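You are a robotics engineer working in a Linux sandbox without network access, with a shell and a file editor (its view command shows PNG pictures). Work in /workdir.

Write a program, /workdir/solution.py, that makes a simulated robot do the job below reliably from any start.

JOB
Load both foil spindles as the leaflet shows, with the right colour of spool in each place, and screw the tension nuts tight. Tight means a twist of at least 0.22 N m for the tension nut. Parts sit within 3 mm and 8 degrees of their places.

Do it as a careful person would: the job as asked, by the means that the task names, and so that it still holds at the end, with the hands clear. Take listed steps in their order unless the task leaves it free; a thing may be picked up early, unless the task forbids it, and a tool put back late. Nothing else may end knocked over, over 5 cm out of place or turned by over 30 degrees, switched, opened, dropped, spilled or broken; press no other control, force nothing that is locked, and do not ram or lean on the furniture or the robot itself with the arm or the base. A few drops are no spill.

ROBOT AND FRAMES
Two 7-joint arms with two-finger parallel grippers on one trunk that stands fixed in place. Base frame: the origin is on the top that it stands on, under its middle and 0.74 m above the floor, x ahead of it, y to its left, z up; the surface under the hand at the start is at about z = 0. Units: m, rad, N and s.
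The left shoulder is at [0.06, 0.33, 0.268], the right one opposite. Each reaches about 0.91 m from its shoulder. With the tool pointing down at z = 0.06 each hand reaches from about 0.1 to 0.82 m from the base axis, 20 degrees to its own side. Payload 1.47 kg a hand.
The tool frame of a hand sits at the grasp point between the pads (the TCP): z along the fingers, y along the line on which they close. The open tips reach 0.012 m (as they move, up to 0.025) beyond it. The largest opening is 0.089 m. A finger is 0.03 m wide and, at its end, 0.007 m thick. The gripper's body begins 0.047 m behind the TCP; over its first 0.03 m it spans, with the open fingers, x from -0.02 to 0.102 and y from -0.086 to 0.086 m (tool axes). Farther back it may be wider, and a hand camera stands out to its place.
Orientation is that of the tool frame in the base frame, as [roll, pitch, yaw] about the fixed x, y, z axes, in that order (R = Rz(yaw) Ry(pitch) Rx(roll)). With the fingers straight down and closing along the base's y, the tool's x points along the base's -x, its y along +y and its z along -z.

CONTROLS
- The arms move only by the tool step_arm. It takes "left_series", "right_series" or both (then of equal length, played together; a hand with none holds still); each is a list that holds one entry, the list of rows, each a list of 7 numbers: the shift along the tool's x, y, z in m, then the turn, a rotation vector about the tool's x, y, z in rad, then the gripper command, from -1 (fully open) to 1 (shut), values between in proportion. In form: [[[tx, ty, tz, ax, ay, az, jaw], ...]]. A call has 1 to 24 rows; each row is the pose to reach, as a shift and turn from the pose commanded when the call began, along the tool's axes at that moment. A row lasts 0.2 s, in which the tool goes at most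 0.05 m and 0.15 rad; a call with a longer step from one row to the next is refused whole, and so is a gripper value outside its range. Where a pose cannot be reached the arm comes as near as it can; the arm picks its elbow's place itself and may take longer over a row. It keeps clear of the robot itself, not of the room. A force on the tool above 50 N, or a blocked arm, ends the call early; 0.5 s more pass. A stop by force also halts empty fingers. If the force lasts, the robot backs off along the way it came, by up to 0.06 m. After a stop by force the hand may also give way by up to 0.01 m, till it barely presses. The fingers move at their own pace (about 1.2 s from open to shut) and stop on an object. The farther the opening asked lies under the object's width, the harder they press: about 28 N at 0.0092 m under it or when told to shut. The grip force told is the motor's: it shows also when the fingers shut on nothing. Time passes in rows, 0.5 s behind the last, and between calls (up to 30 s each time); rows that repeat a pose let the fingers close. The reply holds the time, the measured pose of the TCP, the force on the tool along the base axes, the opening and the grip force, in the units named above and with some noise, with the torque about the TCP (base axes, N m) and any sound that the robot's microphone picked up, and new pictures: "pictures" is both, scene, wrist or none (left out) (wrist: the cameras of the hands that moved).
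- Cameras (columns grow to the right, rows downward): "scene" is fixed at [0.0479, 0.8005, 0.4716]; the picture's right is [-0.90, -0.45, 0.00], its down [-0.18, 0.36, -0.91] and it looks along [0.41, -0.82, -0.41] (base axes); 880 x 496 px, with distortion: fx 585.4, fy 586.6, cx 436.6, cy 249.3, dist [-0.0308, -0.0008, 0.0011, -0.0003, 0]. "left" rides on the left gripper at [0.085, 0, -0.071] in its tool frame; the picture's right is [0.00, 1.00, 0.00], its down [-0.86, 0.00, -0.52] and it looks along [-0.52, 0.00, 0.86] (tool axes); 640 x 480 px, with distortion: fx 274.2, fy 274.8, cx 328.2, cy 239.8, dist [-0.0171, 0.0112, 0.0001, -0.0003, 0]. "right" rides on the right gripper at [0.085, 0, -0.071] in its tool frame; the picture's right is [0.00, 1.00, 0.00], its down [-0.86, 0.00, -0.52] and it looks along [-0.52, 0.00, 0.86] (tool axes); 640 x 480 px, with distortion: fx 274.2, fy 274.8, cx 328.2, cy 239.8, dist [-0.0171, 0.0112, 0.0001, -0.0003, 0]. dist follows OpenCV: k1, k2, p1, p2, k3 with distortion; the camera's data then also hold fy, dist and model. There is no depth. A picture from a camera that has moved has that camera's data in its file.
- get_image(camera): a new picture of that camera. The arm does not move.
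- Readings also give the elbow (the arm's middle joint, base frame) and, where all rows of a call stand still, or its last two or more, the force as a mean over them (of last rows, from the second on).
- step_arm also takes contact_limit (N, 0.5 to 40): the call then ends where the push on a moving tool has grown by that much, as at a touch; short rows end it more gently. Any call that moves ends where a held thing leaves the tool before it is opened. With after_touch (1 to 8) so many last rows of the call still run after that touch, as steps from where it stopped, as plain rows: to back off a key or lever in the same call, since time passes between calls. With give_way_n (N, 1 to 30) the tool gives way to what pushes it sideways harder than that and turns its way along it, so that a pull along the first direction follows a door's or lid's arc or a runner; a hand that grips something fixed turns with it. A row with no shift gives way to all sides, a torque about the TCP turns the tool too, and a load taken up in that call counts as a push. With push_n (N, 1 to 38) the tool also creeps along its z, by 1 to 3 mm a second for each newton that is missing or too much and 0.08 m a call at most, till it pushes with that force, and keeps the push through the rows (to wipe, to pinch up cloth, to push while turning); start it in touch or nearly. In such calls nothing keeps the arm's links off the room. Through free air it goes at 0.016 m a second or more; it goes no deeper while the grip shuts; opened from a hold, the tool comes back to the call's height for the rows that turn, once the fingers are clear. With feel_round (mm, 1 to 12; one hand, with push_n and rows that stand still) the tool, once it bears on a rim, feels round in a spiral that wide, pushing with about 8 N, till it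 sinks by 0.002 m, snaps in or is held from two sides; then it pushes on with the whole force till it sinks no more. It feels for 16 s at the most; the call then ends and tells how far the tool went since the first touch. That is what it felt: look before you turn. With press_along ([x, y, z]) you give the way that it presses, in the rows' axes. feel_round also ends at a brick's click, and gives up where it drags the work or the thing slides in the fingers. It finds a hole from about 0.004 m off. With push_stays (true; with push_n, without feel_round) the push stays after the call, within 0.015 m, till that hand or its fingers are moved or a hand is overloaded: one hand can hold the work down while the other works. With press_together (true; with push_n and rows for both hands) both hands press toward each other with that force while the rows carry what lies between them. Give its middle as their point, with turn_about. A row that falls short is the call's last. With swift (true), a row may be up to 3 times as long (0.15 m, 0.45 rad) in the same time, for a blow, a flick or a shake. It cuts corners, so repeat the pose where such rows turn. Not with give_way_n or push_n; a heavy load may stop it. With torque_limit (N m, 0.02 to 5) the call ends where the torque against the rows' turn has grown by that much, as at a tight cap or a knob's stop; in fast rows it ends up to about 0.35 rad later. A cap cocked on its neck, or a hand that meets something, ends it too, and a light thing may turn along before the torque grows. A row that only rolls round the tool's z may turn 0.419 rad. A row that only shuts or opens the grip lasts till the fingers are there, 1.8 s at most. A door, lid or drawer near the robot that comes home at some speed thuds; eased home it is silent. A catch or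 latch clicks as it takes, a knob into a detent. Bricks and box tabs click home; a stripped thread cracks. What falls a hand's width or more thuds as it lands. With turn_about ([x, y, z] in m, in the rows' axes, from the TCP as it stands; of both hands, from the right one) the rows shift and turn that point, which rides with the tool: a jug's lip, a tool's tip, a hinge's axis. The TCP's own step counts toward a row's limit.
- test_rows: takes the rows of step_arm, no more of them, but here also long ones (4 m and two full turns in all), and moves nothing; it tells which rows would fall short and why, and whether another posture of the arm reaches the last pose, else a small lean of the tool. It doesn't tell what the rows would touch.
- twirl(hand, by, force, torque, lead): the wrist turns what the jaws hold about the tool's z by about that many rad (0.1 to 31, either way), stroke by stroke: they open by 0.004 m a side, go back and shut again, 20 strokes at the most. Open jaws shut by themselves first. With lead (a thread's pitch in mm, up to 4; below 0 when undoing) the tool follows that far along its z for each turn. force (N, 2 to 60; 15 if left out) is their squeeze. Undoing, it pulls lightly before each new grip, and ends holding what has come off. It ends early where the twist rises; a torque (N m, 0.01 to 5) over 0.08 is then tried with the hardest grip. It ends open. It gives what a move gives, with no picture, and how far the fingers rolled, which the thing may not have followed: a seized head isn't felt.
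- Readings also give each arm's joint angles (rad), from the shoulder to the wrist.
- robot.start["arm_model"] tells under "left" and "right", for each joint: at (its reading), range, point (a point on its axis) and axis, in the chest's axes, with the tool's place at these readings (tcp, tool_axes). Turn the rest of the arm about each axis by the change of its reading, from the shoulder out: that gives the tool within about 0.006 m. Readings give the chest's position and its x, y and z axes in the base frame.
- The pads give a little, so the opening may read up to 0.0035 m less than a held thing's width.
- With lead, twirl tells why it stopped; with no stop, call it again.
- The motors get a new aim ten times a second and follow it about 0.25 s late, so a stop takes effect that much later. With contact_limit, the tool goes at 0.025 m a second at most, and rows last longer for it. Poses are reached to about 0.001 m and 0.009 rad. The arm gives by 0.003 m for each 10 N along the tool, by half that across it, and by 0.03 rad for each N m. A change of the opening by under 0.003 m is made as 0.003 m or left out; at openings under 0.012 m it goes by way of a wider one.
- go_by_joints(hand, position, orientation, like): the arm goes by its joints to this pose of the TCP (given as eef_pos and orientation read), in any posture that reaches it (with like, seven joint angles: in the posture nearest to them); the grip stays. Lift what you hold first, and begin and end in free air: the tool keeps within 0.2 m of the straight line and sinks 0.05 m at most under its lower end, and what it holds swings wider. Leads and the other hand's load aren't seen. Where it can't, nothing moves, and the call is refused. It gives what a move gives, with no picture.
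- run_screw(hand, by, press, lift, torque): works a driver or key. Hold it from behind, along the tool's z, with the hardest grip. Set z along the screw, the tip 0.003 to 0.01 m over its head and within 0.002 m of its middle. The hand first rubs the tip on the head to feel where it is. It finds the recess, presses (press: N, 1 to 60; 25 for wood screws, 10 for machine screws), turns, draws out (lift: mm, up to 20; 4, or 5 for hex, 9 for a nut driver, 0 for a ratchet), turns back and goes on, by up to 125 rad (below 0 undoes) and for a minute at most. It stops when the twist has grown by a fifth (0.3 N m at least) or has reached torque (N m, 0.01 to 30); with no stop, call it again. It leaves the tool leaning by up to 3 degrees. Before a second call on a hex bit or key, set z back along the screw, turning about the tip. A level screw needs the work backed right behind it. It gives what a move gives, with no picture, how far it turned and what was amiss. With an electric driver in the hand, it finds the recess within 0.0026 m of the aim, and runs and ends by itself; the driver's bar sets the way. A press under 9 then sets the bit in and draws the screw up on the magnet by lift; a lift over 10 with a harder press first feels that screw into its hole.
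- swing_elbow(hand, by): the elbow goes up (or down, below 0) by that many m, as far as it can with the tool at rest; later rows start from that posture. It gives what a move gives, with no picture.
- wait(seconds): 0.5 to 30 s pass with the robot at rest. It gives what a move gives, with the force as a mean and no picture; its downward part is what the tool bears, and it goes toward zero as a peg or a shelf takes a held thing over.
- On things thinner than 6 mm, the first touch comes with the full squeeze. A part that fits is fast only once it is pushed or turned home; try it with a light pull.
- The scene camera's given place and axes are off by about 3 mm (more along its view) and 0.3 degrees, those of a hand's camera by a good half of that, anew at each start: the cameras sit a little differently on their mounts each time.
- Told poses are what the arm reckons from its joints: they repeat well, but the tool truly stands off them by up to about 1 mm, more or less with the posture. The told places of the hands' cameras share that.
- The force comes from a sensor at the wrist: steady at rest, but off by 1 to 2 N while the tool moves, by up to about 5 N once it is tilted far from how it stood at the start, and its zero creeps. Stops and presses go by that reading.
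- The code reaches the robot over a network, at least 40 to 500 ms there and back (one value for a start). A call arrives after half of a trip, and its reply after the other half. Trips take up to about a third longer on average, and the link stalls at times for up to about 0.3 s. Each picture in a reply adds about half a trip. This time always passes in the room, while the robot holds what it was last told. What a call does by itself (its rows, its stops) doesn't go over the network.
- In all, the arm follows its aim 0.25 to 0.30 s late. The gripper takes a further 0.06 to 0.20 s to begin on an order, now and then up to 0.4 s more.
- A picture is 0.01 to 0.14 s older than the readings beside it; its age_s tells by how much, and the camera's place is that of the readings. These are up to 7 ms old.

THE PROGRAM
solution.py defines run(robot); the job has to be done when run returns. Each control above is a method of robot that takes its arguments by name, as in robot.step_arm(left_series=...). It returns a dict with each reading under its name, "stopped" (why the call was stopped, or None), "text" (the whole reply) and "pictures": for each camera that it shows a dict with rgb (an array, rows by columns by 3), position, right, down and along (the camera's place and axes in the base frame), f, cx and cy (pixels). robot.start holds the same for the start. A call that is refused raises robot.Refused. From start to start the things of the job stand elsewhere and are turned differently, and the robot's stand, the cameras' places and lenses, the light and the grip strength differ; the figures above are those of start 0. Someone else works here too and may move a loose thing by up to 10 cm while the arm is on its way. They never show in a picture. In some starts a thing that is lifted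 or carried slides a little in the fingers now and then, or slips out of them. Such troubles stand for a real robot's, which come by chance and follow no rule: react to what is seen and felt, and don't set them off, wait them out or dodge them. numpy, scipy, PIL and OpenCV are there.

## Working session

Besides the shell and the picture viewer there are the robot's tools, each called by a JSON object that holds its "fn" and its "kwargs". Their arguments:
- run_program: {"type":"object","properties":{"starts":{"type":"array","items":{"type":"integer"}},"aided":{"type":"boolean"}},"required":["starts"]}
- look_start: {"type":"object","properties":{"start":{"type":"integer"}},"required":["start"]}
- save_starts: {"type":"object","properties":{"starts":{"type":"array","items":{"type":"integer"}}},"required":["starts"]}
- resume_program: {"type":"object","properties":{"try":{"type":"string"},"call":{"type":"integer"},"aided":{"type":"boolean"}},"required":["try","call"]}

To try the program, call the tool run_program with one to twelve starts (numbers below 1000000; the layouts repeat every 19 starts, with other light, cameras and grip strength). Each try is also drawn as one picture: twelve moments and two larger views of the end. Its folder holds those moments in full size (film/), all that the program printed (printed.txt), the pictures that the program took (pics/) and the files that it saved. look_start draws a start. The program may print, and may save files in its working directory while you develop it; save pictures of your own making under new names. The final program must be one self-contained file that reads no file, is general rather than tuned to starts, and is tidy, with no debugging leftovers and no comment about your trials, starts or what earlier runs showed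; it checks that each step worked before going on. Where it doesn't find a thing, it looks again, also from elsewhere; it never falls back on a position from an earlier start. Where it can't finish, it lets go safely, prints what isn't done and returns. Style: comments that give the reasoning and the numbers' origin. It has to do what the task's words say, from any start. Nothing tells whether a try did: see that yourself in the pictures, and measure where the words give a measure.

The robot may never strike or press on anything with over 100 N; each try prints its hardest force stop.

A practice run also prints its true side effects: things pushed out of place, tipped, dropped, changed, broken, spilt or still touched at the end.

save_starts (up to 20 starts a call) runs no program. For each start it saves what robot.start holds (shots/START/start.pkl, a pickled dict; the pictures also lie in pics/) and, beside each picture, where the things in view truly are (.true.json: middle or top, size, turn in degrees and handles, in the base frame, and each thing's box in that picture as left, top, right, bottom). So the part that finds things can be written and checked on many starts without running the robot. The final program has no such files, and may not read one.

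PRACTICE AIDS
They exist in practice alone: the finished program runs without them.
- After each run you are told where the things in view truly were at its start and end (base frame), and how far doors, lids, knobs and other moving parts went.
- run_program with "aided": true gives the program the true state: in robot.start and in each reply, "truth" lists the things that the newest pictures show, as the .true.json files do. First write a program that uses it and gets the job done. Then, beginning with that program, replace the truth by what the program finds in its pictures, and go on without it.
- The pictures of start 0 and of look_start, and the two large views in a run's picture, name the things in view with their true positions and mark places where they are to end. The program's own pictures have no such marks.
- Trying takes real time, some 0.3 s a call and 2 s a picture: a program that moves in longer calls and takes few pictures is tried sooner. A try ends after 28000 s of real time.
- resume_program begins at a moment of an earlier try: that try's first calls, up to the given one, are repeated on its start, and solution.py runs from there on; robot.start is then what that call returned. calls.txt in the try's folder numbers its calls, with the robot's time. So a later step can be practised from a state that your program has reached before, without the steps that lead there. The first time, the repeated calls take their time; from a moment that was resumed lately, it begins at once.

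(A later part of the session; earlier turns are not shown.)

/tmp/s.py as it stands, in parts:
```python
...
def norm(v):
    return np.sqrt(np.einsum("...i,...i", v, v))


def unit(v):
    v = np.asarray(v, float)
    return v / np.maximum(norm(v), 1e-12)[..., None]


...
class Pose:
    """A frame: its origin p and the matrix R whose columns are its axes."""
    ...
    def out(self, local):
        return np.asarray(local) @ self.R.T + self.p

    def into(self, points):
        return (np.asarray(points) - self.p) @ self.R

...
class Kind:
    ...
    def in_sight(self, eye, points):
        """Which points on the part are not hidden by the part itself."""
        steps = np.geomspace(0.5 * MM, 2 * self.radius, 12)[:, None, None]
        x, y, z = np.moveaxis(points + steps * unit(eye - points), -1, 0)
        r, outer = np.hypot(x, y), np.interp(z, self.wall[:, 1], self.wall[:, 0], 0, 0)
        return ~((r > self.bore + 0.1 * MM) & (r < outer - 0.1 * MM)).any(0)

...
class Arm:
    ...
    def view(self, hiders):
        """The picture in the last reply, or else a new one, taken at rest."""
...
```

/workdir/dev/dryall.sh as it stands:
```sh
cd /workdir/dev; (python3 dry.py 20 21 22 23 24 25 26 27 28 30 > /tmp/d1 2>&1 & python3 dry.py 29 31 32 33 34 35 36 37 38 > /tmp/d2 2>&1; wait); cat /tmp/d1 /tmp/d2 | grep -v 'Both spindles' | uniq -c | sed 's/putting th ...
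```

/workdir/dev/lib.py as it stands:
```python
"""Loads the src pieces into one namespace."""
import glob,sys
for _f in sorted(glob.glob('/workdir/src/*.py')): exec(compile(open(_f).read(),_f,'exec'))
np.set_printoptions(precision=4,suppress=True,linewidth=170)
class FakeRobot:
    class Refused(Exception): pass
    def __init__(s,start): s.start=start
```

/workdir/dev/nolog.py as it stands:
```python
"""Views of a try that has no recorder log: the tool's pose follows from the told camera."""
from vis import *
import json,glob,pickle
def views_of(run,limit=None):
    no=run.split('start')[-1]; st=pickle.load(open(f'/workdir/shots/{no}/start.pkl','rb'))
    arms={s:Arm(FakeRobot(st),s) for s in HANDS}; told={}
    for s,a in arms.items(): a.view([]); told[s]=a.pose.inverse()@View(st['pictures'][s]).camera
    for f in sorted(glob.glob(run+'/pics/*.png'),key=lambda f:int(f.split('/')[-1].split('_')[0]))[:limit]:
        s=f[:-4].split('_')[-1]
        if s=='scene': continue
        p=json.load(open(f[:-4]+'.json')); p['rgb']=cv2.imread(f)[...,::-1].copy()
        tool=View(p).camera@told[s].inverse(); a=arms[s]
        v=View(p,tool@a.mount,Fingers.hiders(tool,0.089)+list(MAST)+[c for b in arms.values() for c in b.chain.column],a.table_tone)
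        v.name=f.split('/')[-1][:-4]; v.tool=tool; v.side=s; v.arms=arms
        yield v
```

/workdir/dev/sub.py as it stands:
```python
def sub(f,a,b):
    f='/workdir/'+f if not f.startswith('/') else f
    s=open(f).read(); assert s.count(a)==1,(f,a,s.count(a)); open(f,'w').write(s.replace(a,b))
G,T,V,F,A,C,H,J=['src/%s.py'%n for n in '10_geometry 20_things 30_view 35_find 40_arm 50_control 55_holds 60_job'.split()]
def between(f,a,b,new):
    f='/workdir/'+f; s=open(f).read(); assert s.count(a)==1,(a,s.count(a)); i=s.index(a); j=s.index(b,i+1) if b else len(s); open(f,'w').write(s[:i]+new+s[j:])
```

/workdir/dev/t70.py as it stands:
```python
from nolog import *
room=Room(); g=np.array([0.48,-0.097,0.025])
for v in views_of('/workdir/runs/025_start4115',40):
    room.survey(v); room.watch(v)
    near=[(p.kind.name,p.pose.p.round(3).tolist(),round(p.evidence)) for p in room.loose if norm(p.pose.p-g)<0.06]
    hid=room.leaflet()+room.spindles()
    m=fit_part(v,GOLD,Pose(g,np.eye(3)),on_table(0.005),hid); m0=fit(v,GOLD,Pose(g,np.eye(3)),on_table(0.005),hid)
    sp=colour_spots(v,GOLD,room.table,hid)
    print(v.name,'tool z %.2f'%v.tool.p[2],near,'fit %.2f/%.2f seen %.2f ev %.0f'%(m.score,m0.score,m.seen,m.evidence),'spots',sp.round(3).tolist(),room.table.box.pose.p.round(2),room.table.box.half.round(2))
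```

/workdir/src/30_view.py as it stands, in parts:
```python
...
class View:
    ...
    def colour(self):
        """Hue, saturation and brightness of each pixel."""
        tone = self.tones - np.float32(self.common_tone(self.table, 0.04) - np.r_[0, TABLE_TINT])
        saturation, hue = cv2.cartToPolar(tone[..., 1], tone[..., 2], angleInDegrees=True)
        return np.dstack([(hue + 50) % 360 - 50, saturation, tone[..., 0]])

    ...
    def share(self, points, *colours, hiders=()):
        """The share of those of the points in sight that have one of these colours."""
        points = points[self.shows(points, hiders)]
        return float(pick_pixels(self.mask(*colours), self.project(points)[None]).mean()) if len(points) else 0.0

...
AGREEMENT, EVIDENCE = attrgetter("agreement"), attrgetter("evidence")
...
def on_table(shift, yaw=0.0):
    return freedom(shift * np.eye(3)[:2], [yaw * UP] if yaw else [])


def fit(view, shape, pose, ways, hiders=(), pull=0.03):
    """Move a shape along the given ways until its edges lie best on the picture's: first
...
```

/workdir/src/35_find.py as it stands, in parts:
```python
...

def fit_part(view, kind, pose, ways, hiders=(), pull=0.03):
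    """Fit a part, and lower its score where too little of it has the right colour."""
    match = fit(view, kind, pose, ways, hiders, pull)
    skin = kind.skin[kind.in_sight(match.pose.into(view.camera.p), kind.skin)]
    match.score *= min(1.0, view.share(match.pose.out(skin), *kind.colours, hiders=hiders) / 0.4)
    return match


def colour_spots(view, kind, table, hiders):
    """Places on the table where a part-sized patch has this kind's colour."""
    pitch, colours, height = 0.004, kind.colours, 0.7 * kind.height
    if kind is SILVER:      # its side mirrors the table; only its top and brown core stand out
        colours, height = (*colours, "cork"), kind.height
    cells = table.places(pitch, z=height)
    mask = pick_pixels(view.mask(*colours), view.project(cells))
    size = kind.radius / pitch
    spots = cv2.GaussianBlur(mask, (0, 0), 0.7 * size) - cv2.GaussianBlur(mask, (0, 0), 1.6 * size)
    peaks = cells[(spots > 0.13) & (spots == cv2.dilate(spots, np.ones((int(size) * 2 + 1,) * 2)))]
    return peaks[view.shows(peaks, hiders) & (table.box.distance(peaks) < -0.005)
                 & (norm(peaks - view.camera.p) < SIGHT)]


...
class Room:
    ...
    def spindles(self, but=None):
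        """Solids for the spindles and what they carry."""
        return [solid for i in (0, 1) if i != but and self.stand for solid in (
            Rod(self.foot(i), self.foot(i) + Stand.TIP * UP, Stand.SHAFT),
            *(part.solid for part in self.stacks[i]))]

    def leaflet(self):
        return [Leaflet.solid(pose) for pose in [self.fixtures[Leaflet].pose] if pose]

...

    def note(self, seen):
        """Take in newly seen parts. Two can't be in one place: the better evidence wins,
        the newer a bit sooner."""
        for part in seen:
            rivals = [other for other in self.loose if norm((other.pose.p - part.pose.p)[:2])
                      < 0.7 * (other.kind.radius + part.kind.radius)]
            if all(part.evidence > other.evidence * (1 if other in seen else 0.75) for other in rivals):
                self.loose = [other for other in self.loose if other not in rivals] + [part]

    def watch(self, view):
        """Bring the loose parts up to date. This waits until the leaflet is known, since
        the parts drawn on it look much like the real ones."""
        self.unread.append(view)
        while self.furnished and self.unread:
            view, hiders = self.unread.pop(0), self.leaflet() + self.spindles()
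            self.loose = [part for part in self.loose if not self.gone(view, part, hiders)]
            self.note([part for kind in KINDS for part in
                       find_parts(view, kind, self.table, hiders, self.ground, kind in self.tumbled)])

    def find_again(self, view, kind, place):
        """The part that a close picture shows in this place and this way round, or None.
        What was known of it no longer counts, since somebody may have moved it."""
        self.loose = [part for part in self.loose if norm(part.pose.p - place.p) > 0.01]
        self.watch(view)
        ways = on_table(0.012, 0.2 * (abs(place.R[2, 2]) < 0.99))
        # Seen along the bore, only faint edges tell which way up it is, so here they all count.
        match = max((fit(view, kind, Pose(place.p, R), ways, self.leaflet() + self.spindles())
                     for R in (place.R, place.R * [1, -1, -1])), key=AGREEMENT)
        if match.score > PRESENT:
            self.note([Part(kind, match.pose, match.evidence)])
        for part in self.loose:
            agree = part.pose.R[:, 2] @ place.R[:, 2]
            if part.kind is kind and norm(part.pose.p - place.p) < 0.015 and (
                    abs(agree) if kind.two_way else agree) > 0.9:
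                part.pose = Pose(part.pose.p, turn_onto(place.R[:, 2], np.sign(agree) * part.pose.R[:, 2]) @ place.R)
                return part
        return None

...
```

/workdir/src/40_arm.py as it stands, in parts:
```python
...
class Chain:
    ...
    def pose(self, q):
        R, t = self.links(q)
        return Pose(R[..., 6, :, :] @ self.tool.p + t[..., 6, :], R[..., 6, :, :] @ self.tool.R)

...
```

```bash
cd /workdir/dev && python3 - <<'E'
from sub import *
between(F,'def fit_part(','def colour_spots(','''def skin_share(view, kind, pose, colours, hiders):
    """The share of a part's surface in sight that has one of these colours."""
    skin = kind.skin[kind.in_sight(pose.into(view.camera.p), kind.skin)]
    return view.share(pose.out(skin), *colours, hiders=hiders)


def fit_part(view, kind, pose, ways, hiders=(), pull=0.03):
    """Fit a part, and lower its score where too little of it has the right colour."""
    match = fit(view, kind, pose, ways, hiders, pull)
    match.score *= min(1.0, skin_share(view, kind, match.pose, kind.colours, hiders) / 0.4)
    return match


''')
between(F,'    def note(self, seen):','    def watch(self, view):','''    def note(self, seen):
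        """Take in the parts seen in one picture. Two can't be in one place: the better evidence
        wins, the newer a bit sooner. Each sight of another kind also wears a known part's
        evidence down, so one misleading picture can't stand: glare makes gold look silver."""
        def rivals(part, others):
            return [other for other in others if norm((other.pose.p - part.pose.p)[:2])
                    < 0.7 * (other.kind.radius + part.kind.radius)]

        for part in [part for part in seen if part is max(rivals(part, seen), key=EVIDENCE)]:
            known = rivals(part, self.loose)
            if all(part.evidence > 0.75 * other.evidence for other in known):
                self.loose = [other for other in self.loose if other not in known] + [part]
            for other in known:
                if other.kind is not part.kind:
                    other.evidence -= part.evidence

''')
sub(F,'''        ways = on_table(0.012, 0.2 * (abs(place.R[2, 2]) < 0.99))
        # Seen along the bore, only faint edges tell which way up it is, so here they all count.
        match = max((fit(view, kind, Pose(place.p, R), ways, self.leaflet() + self.spindles())
                     for R in (place.R, place.R * [1, -1, -1])), key=AGREEMENT)
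''','''        ways, hiders = on_table(0.012, 0.2 * (abs(place.R[2, 2]) < 0.99)), self.leaflet() + self.spindles()
        side_on = abs(unit(view.camera.p - place.p) @ place.R[:, 2]) < 0.5

        def merit(match):
            # Seen along the bore, only faint edges tell which way round it is, so here they all
            # count. From the side, a shadow can pass for a hub, but it has the table's colour.
            return match.agreement * (1 - side_on * skin_share(view, kind, match.pose, ["table"], hiders))

        match = max((fit(view, kind, Pose(place.p, R), ways, hiders)
                     for R in (place.R, place.R * [1, -1, -1])), key=merit)
''')
E
python3 t70.py | cut -c1-75 | sed -n '10,12p;16,18p;22,28p'; bash dryall.sh
```

```text
033_left tool z 0.07 [('gold spool', [0.481, -0.093, 0.025], 185)] fit 0.00
044_right tool z 0.09 [('silver spool', [0.48, -0.094, 0.025], 320)] fit 0.
046_right tool z 0.03 [('silver spool', [0.48, -0.094, 0.025], 320)] fit 0.
070_left tool z 0.03 [('silver spool', [0.48, -0.094, 0.025], 320)] fit 0.0
077_left tool z 0.21 [('silver spool', [0.48, -0.094, 0.025], 320)] fit 0.7
083_left tool z 0.07 [('silver spool', [0.48, -0.094, 0.025], 320)] fit 0.0
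111_right tool z 0.05 [('silver spool', [0.48, -0.094, 0.025], 320)] fit 0.
117_right tool z 0.34 [('silver spool', [0.48, -0.094, 0.025], 175)] fit 0.
119_right tool z 0.34 [('silver spool', [0.48, -0.094, 0.025], 175)] fit 0.
124_left tool z 0.34 [('silver spool', [0.48, -0.094, 0.025], 175)] fit 0.0
128_right tool z 0.34 [('gold spool', [0.481, -0.093, 0.025], 157)] fit 0.6
131_left tool z 0.34 [('gold spool', [0.481, -0.093, 0.025], 157)] fit 0.00
135_right tool z 0.34 [('gold spool', [0.481, -0.093, 0.025], 157)] fit 0.1
 1 == 20 1
 1 Traceback (most recent call last):
 1   File "/workdir/src/60_job.py", line 591, in persist
 1     step(*args)
 1     ~~~~^^^^^^^
 1   File "/workdir/dev/dry.py", line 41, in load
 1     s.kind=seat.kind; s.robot.turned=0; return super().load(seat)
 1                                                ~~~~~~~~~~~~^^^^^^
 1   File "/workdir/src/60_job.py", line 497, in load
 1     self.fetch(seat)
 1     ~~~~~~~~~~^^^^^^
 1   File "/workdir/src/60_job.py", line 489, in fetch
 1     self.pick(approach)
 1     ~~~~~~~~~^^^^^^^^^^
 1   File "/workdir/dev/dry.py", line 43, in pick
 1     s.note('^',a); super().pick(a)
 1                    ~~~~~~~~~~~~^^^
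 1   File "/workdir/src/60_job.py", line 345, in pick
 1     part = room.find_again(self.go_over(approach), kind, approach.place)
 1   File "/workdir/src/35_find.py", line 231, in find_again
 1     side_on = abs(unit(view.camera.p - place.p) @ place.R[:, 2]) < 0.5
 1                        ^^^^^^^^^^^
 1 AttributeError: 'NoneType' object has no attribute 'camera'
 1 brake disc left: 'NoneType' object has no attribute 'camera'
 1 Traceback (most recent call last):
 1   File "/workdir/src/60_job.py", line 591, in persist
 1     step(*args)
 1     ~~~~^^^^^^^
 1   File "/workdir/dev/dry.py", line 41, in load
 1     s.kind=seat.kind; s.robot.turned=0; return super().load(seat)
 1                                                ~~~~~~~~~~~~^^^^^^
 1   File "/workdir/src/60_job.py", line 497, in load
 1     self.fetch(seat)
 1     ~~~~~~~~~~^^^^^^
 1   File "/workdir/src/60_job.py", line 489, in fetch
 1     self.pick(approach)
 1     ~~~~~~~~~^^^^^^^^^^
 1   File "/workdir/dev/dry.py", line 43, in pick
 1     s.note('^',a); super().pick(a)
 1                    ~~~~~~~~~~~~^^^
 1   File "/workdir/src/60_job.py", line 345, in pick
 1     part = room.find_again(self.go_over(approach), kind, approach.place)
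 1   File "/workdir/src/35_find.py", line 231, in find_again
 1     side_on = abs(unit(view.camera.p - place.p) @ place.R[:, 2]) < 0.5
 1                        ^^^^^^^^^^^
 1 AttributeError: 'NoneType' object has no attribute 'camera'
 1 brake disc left: 'NoneType' object has no attribute 'camera'
 3 brake disc left: no brake disc is to be seen
 1 Not done: brake disc left spindle; putting the brake disc on the right spindle; putting the end cone on the left spindle; putting the end cone on the right spindle; putting the gold spool on the left spindle; putting the blue spool on the right spindle
 1 r l58/1.9  | cpu 4 sim 21 calls 9
 1 == 21 2
 1 Traceback (most recent call last):
 1   File "/workdir/src/60_job.py", line 591, in persist
 1     step(*args)
 1     ~~~~^^^^^^^
 1   File "/workdir/dev/dry.py", line 41, in load
 1     s.kind=seat.kind; s.robot.turned=0; return super().load(seat)
 1                                                ~~~~~~~~~~~~^^^^^^
 1   File "/workdir/src/60_job.py", line 497, in load
 1     self.fetch(seat)
 1     ~~~~~~~~~~^^^^^^
 1   File "/workdir/src/60_job.py", line 489, in fetch
 1     self.pick(approach)
 1     ~~~~~~~~~^^^^^^^^^^
 1   File "/workdir/dev/dry.py", line 43, in pick
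 1     s.note('^',a); super().pick(a)
 1                    ~~~~~~~~~~~~^^^
 1   File "/workdir/src/60_job.py", line 345, in pick
 1     part = room.find_again(self.go_over(approach), kind, approach.place)
 1   File "/workdir/src/35_find.py", line 231, in find_again
 1     side_on = abs(unit(view.camera.p - place.p) @ place.R[:, 2]) < 0.5
 1                        ^^^^^^^^^^^
 1 AttributeError: 'NoneType' object has no attribute 'camera'
 1 brake disc left: 'NoneType' object has no attribute 'camera'
 1 Traceback (most recent call last):
 1   File "/workdir/src/60_job.py", line 591, in persist
 1     step(*args)
 1     ~~~~^^^^^^^
 1   File "/workdir/dev/dry.py", line 41, in load
 1     s.kind=seat.kind; s.robot.turned=0; return super().load(seat)
 1                                                ~~~~~~~~~~~~^^^^^^
 1   File "/workdir/src/60_job.py", line 497, in load
 1     self.fetch(seat)
 1     ~~~~~~~~~~^^^^^^
 1   File "/workdir/src/60_job.py", line 489, in fetch
 1     self.pick(approach)
 1     ~~~~~~~~~^^^^^^^^^^
 1   File "/workdir/dev/dry.py", line 43, in pick
 1     s.note('^',a); super().pick(a)
 1                    ~~~~~~~~~~~~^^^
 1   File "/workdir/src/60_job.py", line 345, in pick
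 1     part = room.find_again(self.go_over(approach), kind, approach.place)
 1   File "/workdir/src/35_find.py", line 231, in find_again
 1     side_on = abs(unit(view.camera.p - place.p) @ place.R[:, 2]) < 0.5
 1                        ^^^^^^^^^^^
 1 AttributeError: 'NoneType' object has no attribute 'camera'
 1 brake disc left: 'NoneType' object has no attribute 'camera'
 3 brake disc left: no brake disc is to be seen
 1 Not done: brake disc left spindle; putting the brake disc on the right spindle; putting the end cone on the left spindle; putting the end cone on the right spindle; putting the gold spool on the left spindle; putting the blue spool on the right spindle
 1  r58/1.2 l | cpu 4 sim 34 calls 16
 1 == 22 3
 1 Traceback (most recent call last):
 1   File "/workdir/src/60_job.py", line 591, in persist
 1     step(*args)
 1     ~~~~^^^^^^^
 1   File "/workdir/dev/dry.py", line 41, in load
 1     s.kind=seat.kind; s.robot.turned=0; return super().load(seat)
 1                                                ~~~~~~~~~~~~^^^^^^
 1   File "/workdir/src/60_job.py", line 497, in load
 1     self.fetch(seat)
 1     ~~~~~~~~~~^^^^^^
 1   File "/workdir/src/60_job.py", line 489, in fetch
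 1     self.pick(approach)
 1     ~~~~~~~~~^^^^^^^^^^
 1   File "/workdir/dev/dry.py", line 43, in pick
 1     s.note('^',a); super().pick(a)
 1                    ~~~~~~~~~~~~^^^
 1   File "/workdir/src/60_job.py", line 345, in pick
 1     part = room.find_again(self.go_over(approach), kind, approach.place)
 1   File "/workdir/src/35_find.py", line 231, in find_again
 1     side_on = abs(unit(view.camera.p - place.p) @ place.R[:, 2]) < 0.5
 1                        ^^^^^^^^^^^
 1 AttributeError: 'NoneType' object has no attribute 'camera'
 1 brake disc left: 'NoneType' object has no attribute 'camera'
 1 Traceback (most recent call last):
 1   File "/workdir/src/60_job.py", line 591, in persist
 1     step(*args)
 1     ~~~~^^^^^^^
 1   File "/workdir/dev/dry.py", line 41, in load
 1     s.kind=seat.kind; s.robot.turned=0; return super().load(seat)
 1                                                ~~~~~~~~~~~~^^^^^^
 1   File "/workdir/src/60_job.py", line 497, in load
 1     self.fetch(seat)
 1     ~~~~~~~~~~^^^^^^
 1   File "/workdir/src/60_job.py", line 489, in fetch
 1     self.pick(approach)
 1     ~~~~~~~~~^^^^^^^^^^
 1   File "/workdir/dev/dry.py", line 43, in pick
 1     s.note('^',a); super().pick(a)
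 1                    ~~~~~~~~~~~~^^^
 1   File "/workdir/src/60_job.py", line 345, in pick
 1     part = room.find_again(self.go_over(approach), kind, approach.place)
 1   File "/workdir/src/35_find.py", line 231, in find_again
 1     side_on = abs(unit(view.camera.p - place.p) @ place.R[:, 2]) < 0.5
 1                        ^^^^^^^^^^^
 1 AttributeError: 'NoneType' object has no attribute 'camera'
 1 brake disc left: 'NoneType' object has no attribute 'camera'
 3 brake disc left: no brake disc is to be seen
 1 Not done: brake disc left spindle; putting the brake disc on the right spindle; putting the end cone on the left spindle; putting the end cone on the right spindle; putting the gold spool on the left spindle; putting the blue spool on the right spindle
 1 l r40/2.5  | cpu 4 sim 20 calls 8
 1 == 23 4
 1 Traceback (most recent call last):
 1   File "/workdir/src/60_job.py", line 591, in persist
 1     step(*args)
 1     ~~~~^^^^^^^
 1   File "/workdir/dev/dry.py", line 41, in load
 1     s.kind=seat.kind; s.robot.turned=0; return super().load(seat)
 1                                                ~~~~~~~~~~~~^^^^^^
 1   File "/workdir/src/60_job.py", line 497, in load
 1     self.fetch(seat)
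 1     ~~~~~~~~~~^^^^^^
 1   File "/workdir/src/60_job.py", line 489, in fetch
 1     self.pick(approach)
 1     ~~~~~~~~~^^^^^^^^^^
 1   File "/workdir/dev/dry.py", line 43, in pick
 1     s.note('^',a); super().pick(a)
 1                    ~~~~~~~~~~~~^^^
 1   File "/workdir/src/60_job.py", line 345, in pick
 1     part = room.find_again(self.go_over(approach), kind, approach.place)
 1   File "/workdir/src/35_find.py", line 231, in find_again
 1     side_on = abs(unit(view.camera.p - place.p) @ place.R[:, 2]) < 0.5
 1                        ^^^^^^^^^^^
 1 AttributeError: 'NoneType' object has no attribute 'camera'
 1 brake disc left: 'NoneType' object has no attribute 'camera'
 1 Traceback (most recent call last):
 1   File "/workdir/src/60_job.py", line 591, in persist
 1     step(*args)
 1     ~~~~^^^^^^^
 1   File "/workdir/dev/dry.py", line 41, in load
 1     s.kind=seat.kind; s.robot.turned=0; return super().load(seat)
 1                                                ~~~~~~~~~~~~^^^^^^
 1   File "/workdir/src/60_job.py", line 497, in load
 1     self.fetch(seat)
 1     ~~~~~~~~~~^^^^^^
 1   File "/workdir/src/60_job.py", line 489, in fetch
 1     self.pick(approach)
 1     ~~~~~~~~~^^^^^^^^^^
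 1   File "/workdir/dev/dry.py", line 43, in pick
 1     s.note('^',a); super().pick(a)
 1                    ~~~~~~~~~~~~^^^
 1   File "/workdir/src/60_job.py", line 345, in pick
 1     part = room.find_again(self.go_over(approach), kind, approach.place)
 1   File "/workdir/src/35_find.py", line 231, in find_again
 1     side_on = abs(unit(view.camera.p - place.p) @ place.R[:, 2]) < 0.5
 1                        ^^^^^^^^^^^
 1 AttributeError: 'NoneType' object has no attribute 'camera'
 1 brake disc left: 'NoneType' object has no attribute 'camera'
 3 brake disc left: no brake disc is to be seen
 1 Not done: brake disc left spindle; putting the brake disc on the right spindle; putting the end cone on the left spindle; putting the end cone on the right spindle; putting the gold spool on the left spindle; putting the blue spool on the right spindle
 1 r r40/1.7  | cpu 4 sim 16 calls 7
 1 == 24 5
 1 Traceback (most recent call last):
 1   File "/workdir/src/60_job.py", line 591, in persist
 1     step(*args)
 1     ~~~~^^^^^^^
 1   File "/workdir/dev/dry.py", line 41, in load
 1     s.kind=seat.kind; s.robot.turned=0; return super().load(seat)
 1                                                ~~~~~~~~~~~~^^^^^^
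 1   File "/workdir/src/60_job.py", line 497, in load
 1     self.fetch(seat)
 1     ~~~~~~~~~~^^^^^^
 1   File "/workdir/src/60_job.py", line 489, in fetch
 1     self.pick(approach)
 1     ~~~~~~~~~^^^^^^^^^^
 1   File "/workdir/dev/dry.py", line 43, in pick
 1     s.note('^',a); super().pick(a)
 1                    ~~~~~~~~~~~~^^^
 1   File "/workdir/src/60_job.py", line 345, in pick
 1     part = room.find_again(self.go_over(approach), kind, approach.place)
 1   File "/workdir/src/35_find.py", line 231, in find_again
 1     side_on = abs(unit(view.camera.p - place.p) @ place.R[:, 2]) < 0.5
 1                        ^^^^^^^^^^^
 1 AttributeError: 'NoneType' object has no attribute 'camera'
 1 brake disc left: 'NoneType' object has no attribute 'camera'
 1 Traceback (most recent call last):
 1   File "/workdir/src/60_job.py", line 591, in persist
 1     step(*args)
 1     ~~~~^^^^^^^
 1   File "/workdir/dev/dry.py", line 41, in load
 1     s.kind=seat.kind; s.robot.turned=0; return super().load(seat)
 1                                                ~~~~~~~~~~~~^^^^^^
 1   File "/workdir/src/60_job.py", line 497, in load
 1     self.fetch(seat)
 1     ~~~~~~~~~~^^^^^^
 1   File "/workdir/src/60_job.py", line 489, in fetch
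 1     self.pick(approach)
 1     ~~~~~~~~~^^^^^^^^^^
 1   File "/workdir/dev/dry.py", line 43, in pick
 1     s.note('^',a); super().pick(a)
 1                    ~~~~~~~~~~~~^^^
 1   File "/workdir/src/60_job.py", line 345, in pick
 1     part = room.find_again(self.go_over(approach), kind, approach.place)
 1   File "/workdir/src/35_find.py", line 231, in find_again
 1     side_on = abs(unit(view.camera.p - place.p) @ place.R[:, 2]) < 0.5
 1                        ^^^^^^^^^^^
 1 AttributeError: 'NoneType' object has no attribute 'camera'
 1 brake disc left: 'NoneType' object has no attribute 'camera'
 3 brake disc left: no brake disc is to be seen
 1 Not done: brake disc left spindle; putting the brake disc on the right spindle; putting the end cone on the left spindle; putting the end cone on the right spindle; putting the gold spool on the left spindle; putting the blue spool on the right spindle
 1 l r58/1.8  | cpu 4 sim 25 calls 11
 1 == 25 6
 1 Traceback (most recent call last):
 1   File "/workdir/src/60_job.py", line 591, in persist
 1     step(*args)
 1     ~~~~^^^^^^^
 1   File "/workdir/dev/dry.py", line 41, in load
 1     s.kind=seat.kind; s.robot.turned=0; return super().load(seat)
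 1                                                ~~~~~~~~~~~~^^^^^^
 1   File "/workdir/src/60_job.py", line 497, in load
 1     self.fetch(seat)
 1     ~~~~~~~~~~^^^^^^
 1   File "/workdir/src/60_job.py", line 489, in fetch
 1     self.pick(approach)
 1     ~~~~~~~~~^^^^^^^^^^
 1   File "/workdir/dev/dry.py", line 43, in pick
 1     s.note('^',a); super().pick(a)
 1                    ~~~~~~~~~~~~^^^
 1   File "/workdir/src/60_job.py", line 345, in pick
 1     part = room.find_again(self.go_over(approach), kind, approach.place)
 1   File "/workdir/src/35_find.py", line 231, in find_again
 1     side_on = abs(unit(view.camera.p - place.p) @ place.R[:, 2]) < 0.5
 1                        ^^^^^^^^^^^
 1 AttributeError: 'NoneType' object has no attribute 'camera'
 1 brake disc left: 'NoneType' object has no attribute 'camera'
 1 Traceback (most recent call last):
 1   File "/workdir/src/60_job.py", line 591, in persist
 1     step(*args)
 1     ~~~~^^^^^^^
 1   File "/workdir/dev/dry.py", line 41, in load
 1     s.kind=seat.kind; s.robot.turned=0; return super().load(seat)
 1                                                ~~~~~~~~~~~~^^^^^^
< truncated lines 295-669 >
 1     s.kind=seat.kind; s.robot.turned=0; return super().load(seat)
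 1                                                ~~~~~~~~~~~~^^^^^^
 1   File "/workdir/src/60_job.py", line 497, in load
 1     self.fetch(seat)
 1     ~~~~~~~~~~^^^^^^
 1   File "/workdir/src/60_job.py", line 489, in fetch
 1     self.pick(approach)
 1     ~~~~~~~~~^^^^^^^^^^
 1   File "/workdir/dev/dry.py", line 43, in pick
 1     s.note('^',a); super().pick(a)
 1                    ~~~~~~~~~~~~^^^
 1   File "/workdir/src/60_job.py", line 345, in pick
 1     part = room.find_again(self.go_over(approach), kind, approach.place)
 1   File "/workdir/src/35_find.py", line 231, in find_again
 1     side_on = abs(unit(view.camera.p - place.p) @ place.R[:, 2]) < 0.5
 1                        ^^^^^^^^^^^
 1 AttributeError: 'NoneType' object has no attribute 'camera'
 1 brake disc left: 'NoneType' object has no attribute 'camera'
 1 Traceback (most recent call last):
 1   File "/workdir/src/60_job.py", line 591, in persist
 1     step(*args)
 1     ~~~~^^^^^^^
 1   File "/workdir/dev/dry.py", line 41, in load
 1     s.kind=seat.kind; s.robot.turned=0; return super().load(seat)
 1                                                ~~~~~~~~~~~~^^^^^^
 1   File "/workdir/src/60_job.py", line 497, in load
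 1     self.fetch(seat)
 1     ~~~~~~~~~~^^^^^^
 1   File "/workdir/src/60_job.py", line 489, in fetch
 1     self.pick(approach)
 1     ~~~~~~~~~^^^^^^^^^^
 1   File "/workdir/dev/dry.py", line 43, in pick
 1     s.note('^',a); super().pick(a)
 1                    ~~~~~~~~~~~~^^^
 1   File "/workdir/src/60_job.py", line 345, in pick
 1     part = room.find_again(self.go_over(approach), kind, approach.place)
 1   File "/workdir/src/35_find.py", line 231, in find_again
 1     side_on = abs(unit(view.camera.p - place.p) @ place.R[:, 2]) < 0.5
 1                        ^^^^^^^^^^^
 1 AttributeError: 'NoneType' object has no attribute 'camera'
 1 brake disc left: 'NoneType' object has no attribute 'camera'
 3 brake disc left: no brake disc is to be seen
 1 Not done: brake disc left spindle; putting the brake disc on the right spindle; putting the end cone on the left spindle; putting the end cone on the right spindle; putting the gold spool on the left spindle; putting the blue spool on the right spindle
 1 rr | cpu 1 sim 15 calls 7
 1 == 34 15
 1 Traceback (most recent call last):
 1   File "/workdir/src/60_job.py", line 591, in persist
 1     step(*args)
 1     ~~~~^^^^^^^
 1   File "/workdir/dev/dry.py", line 41, in load
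 1     s.kind=seat.kind; s.robot.turned=0; return super().load(seat)
 1                                                ~~~~~~~~~~~~^^^^^^
 1   File "/workdir/src/60_job.py", line 497, in load
 1     self.fetch(seat)
 1     ~~~~~~~~~~^^^^^^
 1   File "/workdir/src/60_job.py", line 489, in fetch
 1     self.pick(approach)
 1     ~~~~~~~~~^^^^^^^^^^
 1   File "/workdir/dev/dry.py", line 43, in pick
 1     s.note('^',a); super().pick(a)
 1                    ~~~~~~~~~~~~^^^
 1   File "/workdir/src/60_job.py", line 345, in pick
 1     part = room.find_again(self.go_over(approach), kind, approach.place)
 1   File "/workdir/src/35_find.py", line 231, in find_again
 1     side_on = abs(unit(view.camera.p - place.p) @ place.R[:, 2]) < 0.5
 1                        ^^^^^^^^^^^
 1 AttributeError: 'NoneType' object has no attribute 'camera'
 1 brake disc left: 'NoneType' object has no attribute 'camera'
 1 Traceback (most recent call last):
 1   File "/workdir/src/60_job.py", line 591, in persist
 1     step(*args)
 1     ~~~~^^^^^^^
 1   File "/workdir/dev/dry.py", line 41, in load
 1     s.kind=seat.kind; s.robot.turned=0; return super().load(seat)
 1                                                ~~~~~~~~~~~~^^^^^^
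 1   File "/workdir/src/60_job.py", line 497, in load
 1     self.fetch(seat)
 1     ~~~~~~~~~~^^^^^^
 1   File "/workdir/src/60_job.py", line 489, in fetch
 1     self.pick(approach)
 1     ~~~~~~~~~^^^^^^^^^^
 1   File "/workdir/dev/dry.py", line 43, in pick
 1     s.note('^',a); super().pick(a)
 1                    ~~~~~~~~~~~~^^^
 1   File "/workdir/src/60_job.py", line 345, in pick
 1     part = room.find_again(self.go_over(approach), kind, approach.place)
 1   File "/workdir/src/35_find.py", line 231, in find_again
 1     side_on = abs(unit(view.camera.p - place.p) @ place.R[:, 2]) < 0.5
 1                        ^^^^^^^^^^^
 1 AttributeError: 'NoneType' object has no attribute 'camera'
 1 brake disc left: 'NoneType' object has no attribute 'camera'
 3 brake disc left: no brake disc is to be seen
 1 Not done: brake disc left spindle; putting the brake disc on the right spindle; putting the end cone on the left spindle; putting the end cone on the right spindle; putting the gold spool on the left spindle; putting the blue spool on the right spindle
 1 rr | cpu 1 sim 19 calls 9
 1 == 35 16
 1 Traceback (most recent call last):
 1   File "/workdir/src/60_job.py", line 591, in persist
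 1     step(*args)
 1     ~~~~^^^^^^^
 1   File "/workdir/dev/dry.py", line 41, in load
 1     s.kind=seat.kind; s.robot.turned=0; return super().load(seat)
 1                                                ~~~~~~~~~~~~^^^^^^
 1   File "/workdir/src/60_job.py", line 497, in load
 1     self.fetch(seat)
 1     ~~~~~~~~~~^^^^^^
 1   File "/workdir/src/60_job.py", line 489, in fetch
 1     self.pick(approach)
 1     ~~~~~~~~~^^^^^^^^^^
 1   File "/workdir/dev/dry.py", line 43, in pick
 1     s.note('^',a); super().pick(a)
 1                    ~~~~~~~~~~~~^^^
 1   File "/workdir/src/60_job.py", line 345, in pick
 1     part = room.find_again(self.go_over(approach), kind, approach.place)
 1   File "/workdir/src/35_find.py", line 231, in find_again
 1     side_on = abs(unit(view.camera.p - place.p) @ place.R[:, 2]) < 0.5
 1                        ^^^^^^^^^^^
 1 AttributeError: 'NoneType' object has no attribute 'camera'
 1 brake disc left: 'NoneType' object has no attribute 'camera'
 1 Traceback (most recent call last):
 1   File "/workdir/src/60_job.py", line 591, in persist
 1     step(*args)
 1     ~~~~^^^^^^^
 1   File "/workdir/dev/dry.py", line 41, in load
 1     s.kind=seat.kind; s.robot.turned=0; return super().load(seat)
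 1                                                ~~~~~~~~~~~~^^^^^^
 1   File "/workdir/src/60_job.py", line 497, in load
 1     self.fetch(seat)
 1     ~~~~~~~~~~^^^^^^
 1   File "/workdir/src/60_job.py", line 489, in fetch
 1     self.pick(approach)
 1     ~~~~~~~~~^^^^^^^^^^
 1   File "/workdir/dev/dry.py", line 43, in pick
 1     s.note('^',a); super().pick(a)
 1                    ~~~~~~~~~~~~^^^
 1   File "/workdir/src/60_job.py", line 345, in pick
 1     part = room.find_again(self.go_over(approach), kind, approach.place)
 1   File "/workdir/src/35_find.py", line 231, in find_again
 1     side_on = abs(unit(view.camera.p - place.p) @ place.R[:, 2]) < 0.5
 1                        ^^^^^^^^^^^
 1 AttributeError: 'NoneType' object has no attribute 'camera'
 1 brake disc left: 'NoneType' object has no attribute 'camera'
 3 brake disc left: no brake disc is to be seen
 1 Not done: brake disc left spindle; putting the brake disc on the right spindle; putting the end cone on the left spindle; putting the end cone on the right spindle; putting the gold spool on the left spindle; putting the blue spool on the right spindle
 1 ll | cpu 2 sim 21 calls 11
 1 == 36 17
 1 Traceback (most recent call last):
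 1   File "/workdir/src/60_job.py", line 591, in persist
 1     step(*args)
 1     ~~~~^^^^^^^
 1   File "/workdir/dev/dry.py", line 41, in load
 1     s.kind=seat.kind; s.robot.turned=0; return super().load(seat)
 1                                                ~~~~~~~~~~~~^^^^^^
 1   File "/workdir/src/60_job.py", line 497, in load
 1     self.fetch(seat)
 1     ~~~~~~~~~~^^^^^^
 1   File "/workdir/src/60_job.py", line 489, in fetch
 1     self.pick(approach)
 1     ~~~~~~~~~^^^^^^^^^^
 1   File "/workdir/dev/dry.py", line 43, in pick
 1     s.note('^',a); super().pick(a)
 1                    ~~~~~~~~~~~~^^^
 1   File "/workdir/src/60_job.py", line 345, in pick
 1     part = room.find_again(self.go_over(approach), kind, approach.place)
 1   File "/workdir/src/35_find.py", line 231, in find_again
 1     side_on = abs(unit(view.camera.p - place.p) @ place.R[:, 2]) < 0.5
 1                        ^^^^^^^^^^^
 1 AttributeError: 'NoneType' object has no attribute 'camera'
 1 brake disc left: 'NoneType' object has no attribute 'camera'
 1 Traceback (most recent call last):
 1   File "/workdir/src/60_job.py", line 591, in persist
 1     step(*args)
 1     ~~~~^^^^^^^
 1   File "/workdir/dev/dry.py", line 41, in load
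 1     s.kind=seat.kind; s.robot.turned=0; return super().load(seat)
 1                                                ~~~~~~~~~~~~^^^^^^
 1   File "/workdir/src/60_job.py", line 497, in load
 1     self.fetch(seat)
 1     ~~~~~~~~~~^^^^^^
 1   File "/workdir/src/60_job.py", line 489, in fetch
 1     self.pick(approach)
 1     ~~~~~~~~~^^^^^^^^^^
 1   File "/workdir/dev/dry.py", line 43, in pick
 1     s.note('^',a); super().pick(a)
 1                    ~~~~~~~~~~~~^^^
 1   File "/workdir/src/60_job.py", line 345, in pick
 1     part = room.find_again(self.go_over(approach), kind, approach.place)
 1   File "/workdir/src/35_find.py", line 231, in find_again
 1     side_on = abs(unit(view.camera.p - place.p) @ place.R[:, 2]) < 0.5
 1                        ^^^^^^^^^^^
 1 AttributeError: 'NoneType' object has no attribute 'camera'
 1 brake disc left: 'NoneType' object has no attribute 'camera'
 3 brake disc left: no brake disc is to be seen
 1 Not done: brake disc left spindle; putting the brake disc on the right spindle; putting the end cone on the left spindle; putting the end cone on the right spindle; putting the gold spool on the left spindle; putting the blue spool on the right spindle
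 1 l l40/1.6  | cpu 3 sim 14 calls 6
 1 == 37 18
 1 Traceback (most recent call last):
 1   File "/workdir/src/60_job.py", line 591, in persist
 1     step(*args)
 1     ~~~~^^^^^^^
 1   File "/workdir/dev/dry.py", line 41, in load
 1     s.kind=seat.kind; s.robot.turned=0; return super().load(seat)
 1                                                ~~~~~~~~~~~~^^^^^^
 1   File "/workdir/src/60_job.py", line 497, in load
 1     self.fetch(seat)
 1     ~~~~~~~~~~^^^^^^
 1   File "/workdir/src/60_job.py", line 489, in fetch
 1     self.pick(approach)
 1     ~~~~~~~~~^^^^^^^^^^
 1   File "/workdir/dev/dry.py", line 43, in pick
 1     s.note('^',a); super().pick(a)
 1                    ~~~~~~~~~~~~^^^
 1   File "/workdir/src/60_job.py", line 345, in pick
 1     part = room.find_again(self.go_over(approach), kind, approach.place)
 1   File "/workdir/src/35_find.py", line 231, in find_again
 1     side_on = abs(unit(view.camera.p - place.p) @ place.R[:, 2]) < 0.5
 1                        ^^^^^^^^^^^
 1 AttributeError: 'NoneType' object has no attribute 'camera'
 1 brake disc left: 'NoneType' object has no attribute 'camera'
 1 Traceback (most recent call last):
 1   File "/workdir/src/60_job.py", line 591, in persist
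 1     step(*args)
 1     ~~~~^^^^^^^
 1   File "/workdir/dev/dry.py", line 41, in load
 1     s.kind=seat.kind; s.robot.turned=0; return super().load(seat)
 1                                                ~~~~~~~~~~~~^^^^^^
 1   File "/workdir/src/60_job.py", line 497, in load
 1     self.fetch(seat)
 1     ~~~~~~~~~~^^^^^^
 1   File "/workdir/src/60_job.py", line 489, in fetch
 1     self.pick(approach)
 1     ~~~~~~~~~^^^^^^^^^^
 1   File "/workdir/dev/dry.py", line 43, in pick
 1     s.note('^',a); super().pick(a)
 1                    ~~~~~~~~~~~~^^^
 1   File "/workdir/src/60_job.py", line 345, in pick
 1     part = room.find_again(self.go_over(approach), kind, approach.place)
 1   File "/workdir/src/35_find.py", line 231, in find_again
 1     side_on = abs(unit(view.camera.p - place.p) @ place.R[:, 2]) < 0.5
 1                        ^^^^^^^^^^^
 1 AttributeError: 'NoneType' object has no attribute 'camera'
 1 brake disc left: 'NoneType' object has no attribute 'camera'
 3 brake disc left: no brake disc is to be seen
 1 Not done: brake disc left spindle; putting the brake disc on the right spindle; putting the end cone on the left spindle; putting the end cone on the right spindle; putting the gold spool on the left spindle; putting the blue spool on the right spindle
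 1 r l-43/2.1  | cpu 6 sim 32 calls 17
 1 == 38 0
 1 Traceback (most recent call last):
 1   File "/workdir/src/60_job.py", line 591, in persist
 1     step(*args)
 1     ~~~~^^^^^^^
 1   File "/workdir/dev/dry.py", line 41, in load
 1     s.kind=seat.kind; s.robot.turned=0; return super().load(seat)
 1                                                ~~~~~~~~~~~~^^^^^^
 1   File "/workdir/src/60_job.py", line 497, in load
 1     self.fetch(seat)
 1     ~~~~~~~~~~^^^^^^
 1   File "/workdir/src/60_job.py", line 489, in fetch
 1     self.pick(approach)
 1     ~~~~~~~~~^^^^^^^^^^
 1   File "/workdir/dev/dry.py", line 43, in pick
 1     s.note('^',a); super().pick(a)
 1                    ~~~~~~~~~~~~^^^
 1   File "/workdir/src/60_job.py", line 345, in pick
 1     part = room.find_again(self.go_over(approach), kind, approach.place)
 1   File "/workdir/src/35_find.py", line 231, in find_again
 1     side_on = abs(unit(view.camera.p - place.p) @ place.R[:, 2]) < 0.5
 1                        ^^^^^^^^^^^
 1 AttributeError: 'NoneType' object has no attribute 'camera'
 1 brake disc left: 'NoneType' object has no attribute 'camera'
 1 Traceback (most recent call last):
 1   File "/workdir/src/60_job.py", line 591, in persist
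 1     step(*args)
 1     ~~~~^^^^^^^
 1   File "/workdir/dev/dry.py", line 41, in load
 1     s.kind=seat.kind; s.robot.turned=0; return super().load(seat)
 1                                                ~~~~~~~~~~~~^^^^^^
 1   File "/workdir/src/60_job.py", line 497, in load
 1     self.fetch(seat)
 1     ~~~~~~~~~~^^^^^^
 1   File "/workdir/src/60_job.py", line 489, in fetch
 1     self.pick(approach)
 1     ~~~~~~~~~^^^^^^^^^^
 1   File "/workdir/dev/dry.py", line 43, in pick
 1     s.note('^',a); super().pick(a)
 1                    ~~~~~~~~~~~~^^^
 1   File "/workdir/src/60_job.py", line 345, in pick
 1     part = room.find_again(self.go_over(approach), kind, approach.place)
 1   File "/workdir/src/35_find.py", line 231, in find_again
 1     side_on = abs(unit(view.camera.p - place.p) @ place.R[:, 2]) < 0.5
 1                        ^^^^^^^^^^^
 1 AttributeError: 'NoneType' object has no attribute 'camera'
 1 brake disc left: 'NoneType' object has no attribute 'camera'
 3 brake disc left: no brake disc is to be seen
 1 Not done: brake disc left spindle; putting the brake disc on the right spindle; putting the end cone on the left spindle; putting the end cone on the right spindle; putting the gold spool on the left spindle; putting the blue spool on the right spindle
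 1 lr | cpu 2 sim 29 calls 14
```

```bash
cd /workdir && ls && ls src dev && cat dev/dry.py && cat dev/dryall.sh && cat build.sh
```

```text
build.sh
dev
pics
runs
shots
solution.py
src
start0
dev:
a.png
b.png
build_inject.sh
cam.py
collect.py
crops.py
data.py
dry.py
dryall.sh
exp1.py
exp2.py
exp3.py
exp4.py
exp_common.py
exp_model.py
exp_nut.py
fits.py
inject.py
leaf0.png
lib.py
lib0.py
lowers.py
m0.png
m1.png
mont.py
nolog.py
notes.sh
plot.py
rec.py
replay.py
rooms.pkl
rooms.py
rows.pkl
show.py
solution_v025.py
sub.py
summ.py
summ2.py
t.py
t10.py
t11.py
t12.py
t13.py
t14.py
t15.py
t16.py
t17.py
t18.py
t19.py
t2.py
t20.py
t21.py
t22.py
t23.py
t24.py
t25.py
t26.py
t27.py
t28.py
t29.py
t3.py
t30.py
t31.py
t32.py
t33.py
t4.py
t40.py
t41.py
t42.py
t43.py
t44.py
t45.py
t46.py
t5.py
t50.py
t51.py
t52.py
t53.py
t54.py
t55.py
t56.py
t57.py
t58.py
t59.py
t6.py
t60.py
t61.py
t7.py
t70.py
t71.py
t72.py
t73.py
t74.py
t75.py
t76.py
t77.py
t78.py
t79.py
t8.py
t80.py
t81.py
t82.py
t83.py
t9.py
truths.pkl
vis.py
worlds.pkl

src:
00_head.py
10_geometry.py
20_things.py
30_view.py
35_find.py
40_arm.py
50_control.py
55_holds.py
60_job.py
"""Kinematic dry run of the planner on the stored rooms (no pictures)."""
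import os; os.environ['OMP_NUM_THREADS']=os.environ['OPENBLAS_NUM_THREADS']='1'
import lib,pickle,time,sys
from vis import *
from data import *
lib.TRIES=5
import traceback,builtins
def _print(*a):
    e=sys.exc_info()[1]
    if e and not isinstance(e,Trouble): traceback.print_exc(file=sys.stdout)
    builtins.print('.....',*a)
lib.print=_print
ROOMS=pickle.load(open('rooms.pkl','rb'))
lib.fit=lib.fit_part=lambda view,kind,pose,*a,**k: Match(pose,0.6,1,100)
class Sim(FakeRobot):
    def setup(s,job): s.job=job; s.state=dict(s.start); s.state['pictures']={}; s.t=0; s.turned=0; s.calls=0
    def out(s,arm,q,stopped=None):
        p=arm.chain.pose(q); h=arm.side; s.calls+=1
        s.state.update({h+'_joint angles':q,h+'_eef_pos':p.p,h+'_orientation':Rotation.from_matrix(p.R).as_euler('xyz'),'stopped':stopped}); return dict(s.state)
    def go_by_joints(s,hand,position,orientation,like):
        arm=s.job.arms[hand=='right']; s.t+=1.5+np.abs(arm.joints-like).max()*0.7; return s.out(arm,np.array(like))
    def wait(s,seconds): s.t+=seconds; return dict(s.state)
    def step_arm(s,left_series=None,right_series=None,torque_limit=None,**kw):
        arm=s.job.arms[left_series is None]; q=arm.joints[None]; s.t+=0.9; last=0
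        for row in (left_series or right_series)[0]:
            T=arm.aim@Pose(np.array(row[:3]),turn(row[3:6])); s.t+=0.2
            for _ in range(2): q,ok=arm.chain.follow(q,T.p[None],T.R[None])
            w=(1-row[6])/2*MAX_OPENING
            if w<1e-6: w=2*s.job.kind.radius
            s.state[arm.side+'_gripper_width']=w
            if torque_limit:
                s.turned+=row[5]-last; last=row[5]
                if s.turned>38.5 and row[5]>0: return s.out(arm,q[0],'the torque grew')
        return s.out(arm,q[0])
class Dry(Job):
    def look(s,arm): return None
    def search(s,*a,**k): pass
    def find_tip(s,v,sp): return s.room.foot(sp)
    def survey_from(s,arm): pass
    def load(s,seat):
        s.kind=seat.kind; s.robot.turned=0; return super().load(seat)
    def pick(s,a):
        s.note('^',a); super().pick(a)
    def thread(s,a,seat): s.note('v',a); return super().thread(a,seat)
    def approach_nut(s,*a):
        a=super().approach_nut(*a); s.note('N',a); return a
    def note(s,t,a):
        lean=np.degrees(np.arcsin((a.place@a.held.pose.inverse()).R[2,0]))
        s.line+=(f" {a.arm.side[0]}{lean:.0f}/{a.cost:.1f} " if a.cost>1.5 or abs(lean-40)>1 else a.arm.side[0]) if t=='^' else f" N{a.cost:.1f}" if t=='N' else ''
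def make(n):
    d=ROOMS[n]; sim=Sim(log(d['run'])[0][2]); job=Dry(sim); sim.setup(job); room=job.room; job.line=''; job.keep=None
    room.table.box=Box(Pose(*d['table'][:2]),d['table'][2])
    room.fixtures={k:Match(Pose(*f)) for k,f in zip((Stand,Leaflet),d['fix'])}
    room.loose=[Part(KINDS[k],Pose(p,R),e) for k,p,R,e in d['parts']]
    for p in true_parts(n%19):
        if all(norm(p.pose.p-o.pose.p)>0.02 for o in room.loose):
            if p.kind is GOLD: p.kind=SILVER
            room.loose.append(p)
    def watch(v):
        if job.keep: room.loose=job.keep; job.keep=None
    room.watch=watch; room.measure_stand=lambda v:True
    return sim,job
if __name__=='__main__':
  for n in map(int,sys.argv[1:]):
    sim,job=make(n); t=time.time(); print('==',n,n%19); job.run(); print(job.line,'| cpu %.0f sim %.0f calls %d'%(time.time()-t,sim.t,sim.calls),flush=True)
cd /workdir/dev; (python3 dry.py 20 21 22 23 24 25 26 27 28 30 > /tmp/d1 2>&1 & python3 dry.py 29 31 32 33 34 35 36 37 38 > /tmp/d2 2>&1; wait); cat /tmp/d1 /tmp/d2 | grep -v 'Both spindles' | uniq -c | sed 's/putting the //; s/ on the / /; s/ spindle:/:/; s/\.\.\.\.\. //' | cut -c6-260
#!/bin/bash
# build.sh [limit]: with a limit (sim seconds) the practice recorder is appended
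cd /workdir; cat src/*.py > solution.py
if [ -n "$1" ]; then echo "_LIMIT=$1" >> solution.py; cat dev/rec.py >> solution.py; fi
python3 -c "exec(open('/workdir/solution.py').read())" && wc -l solution.py
```

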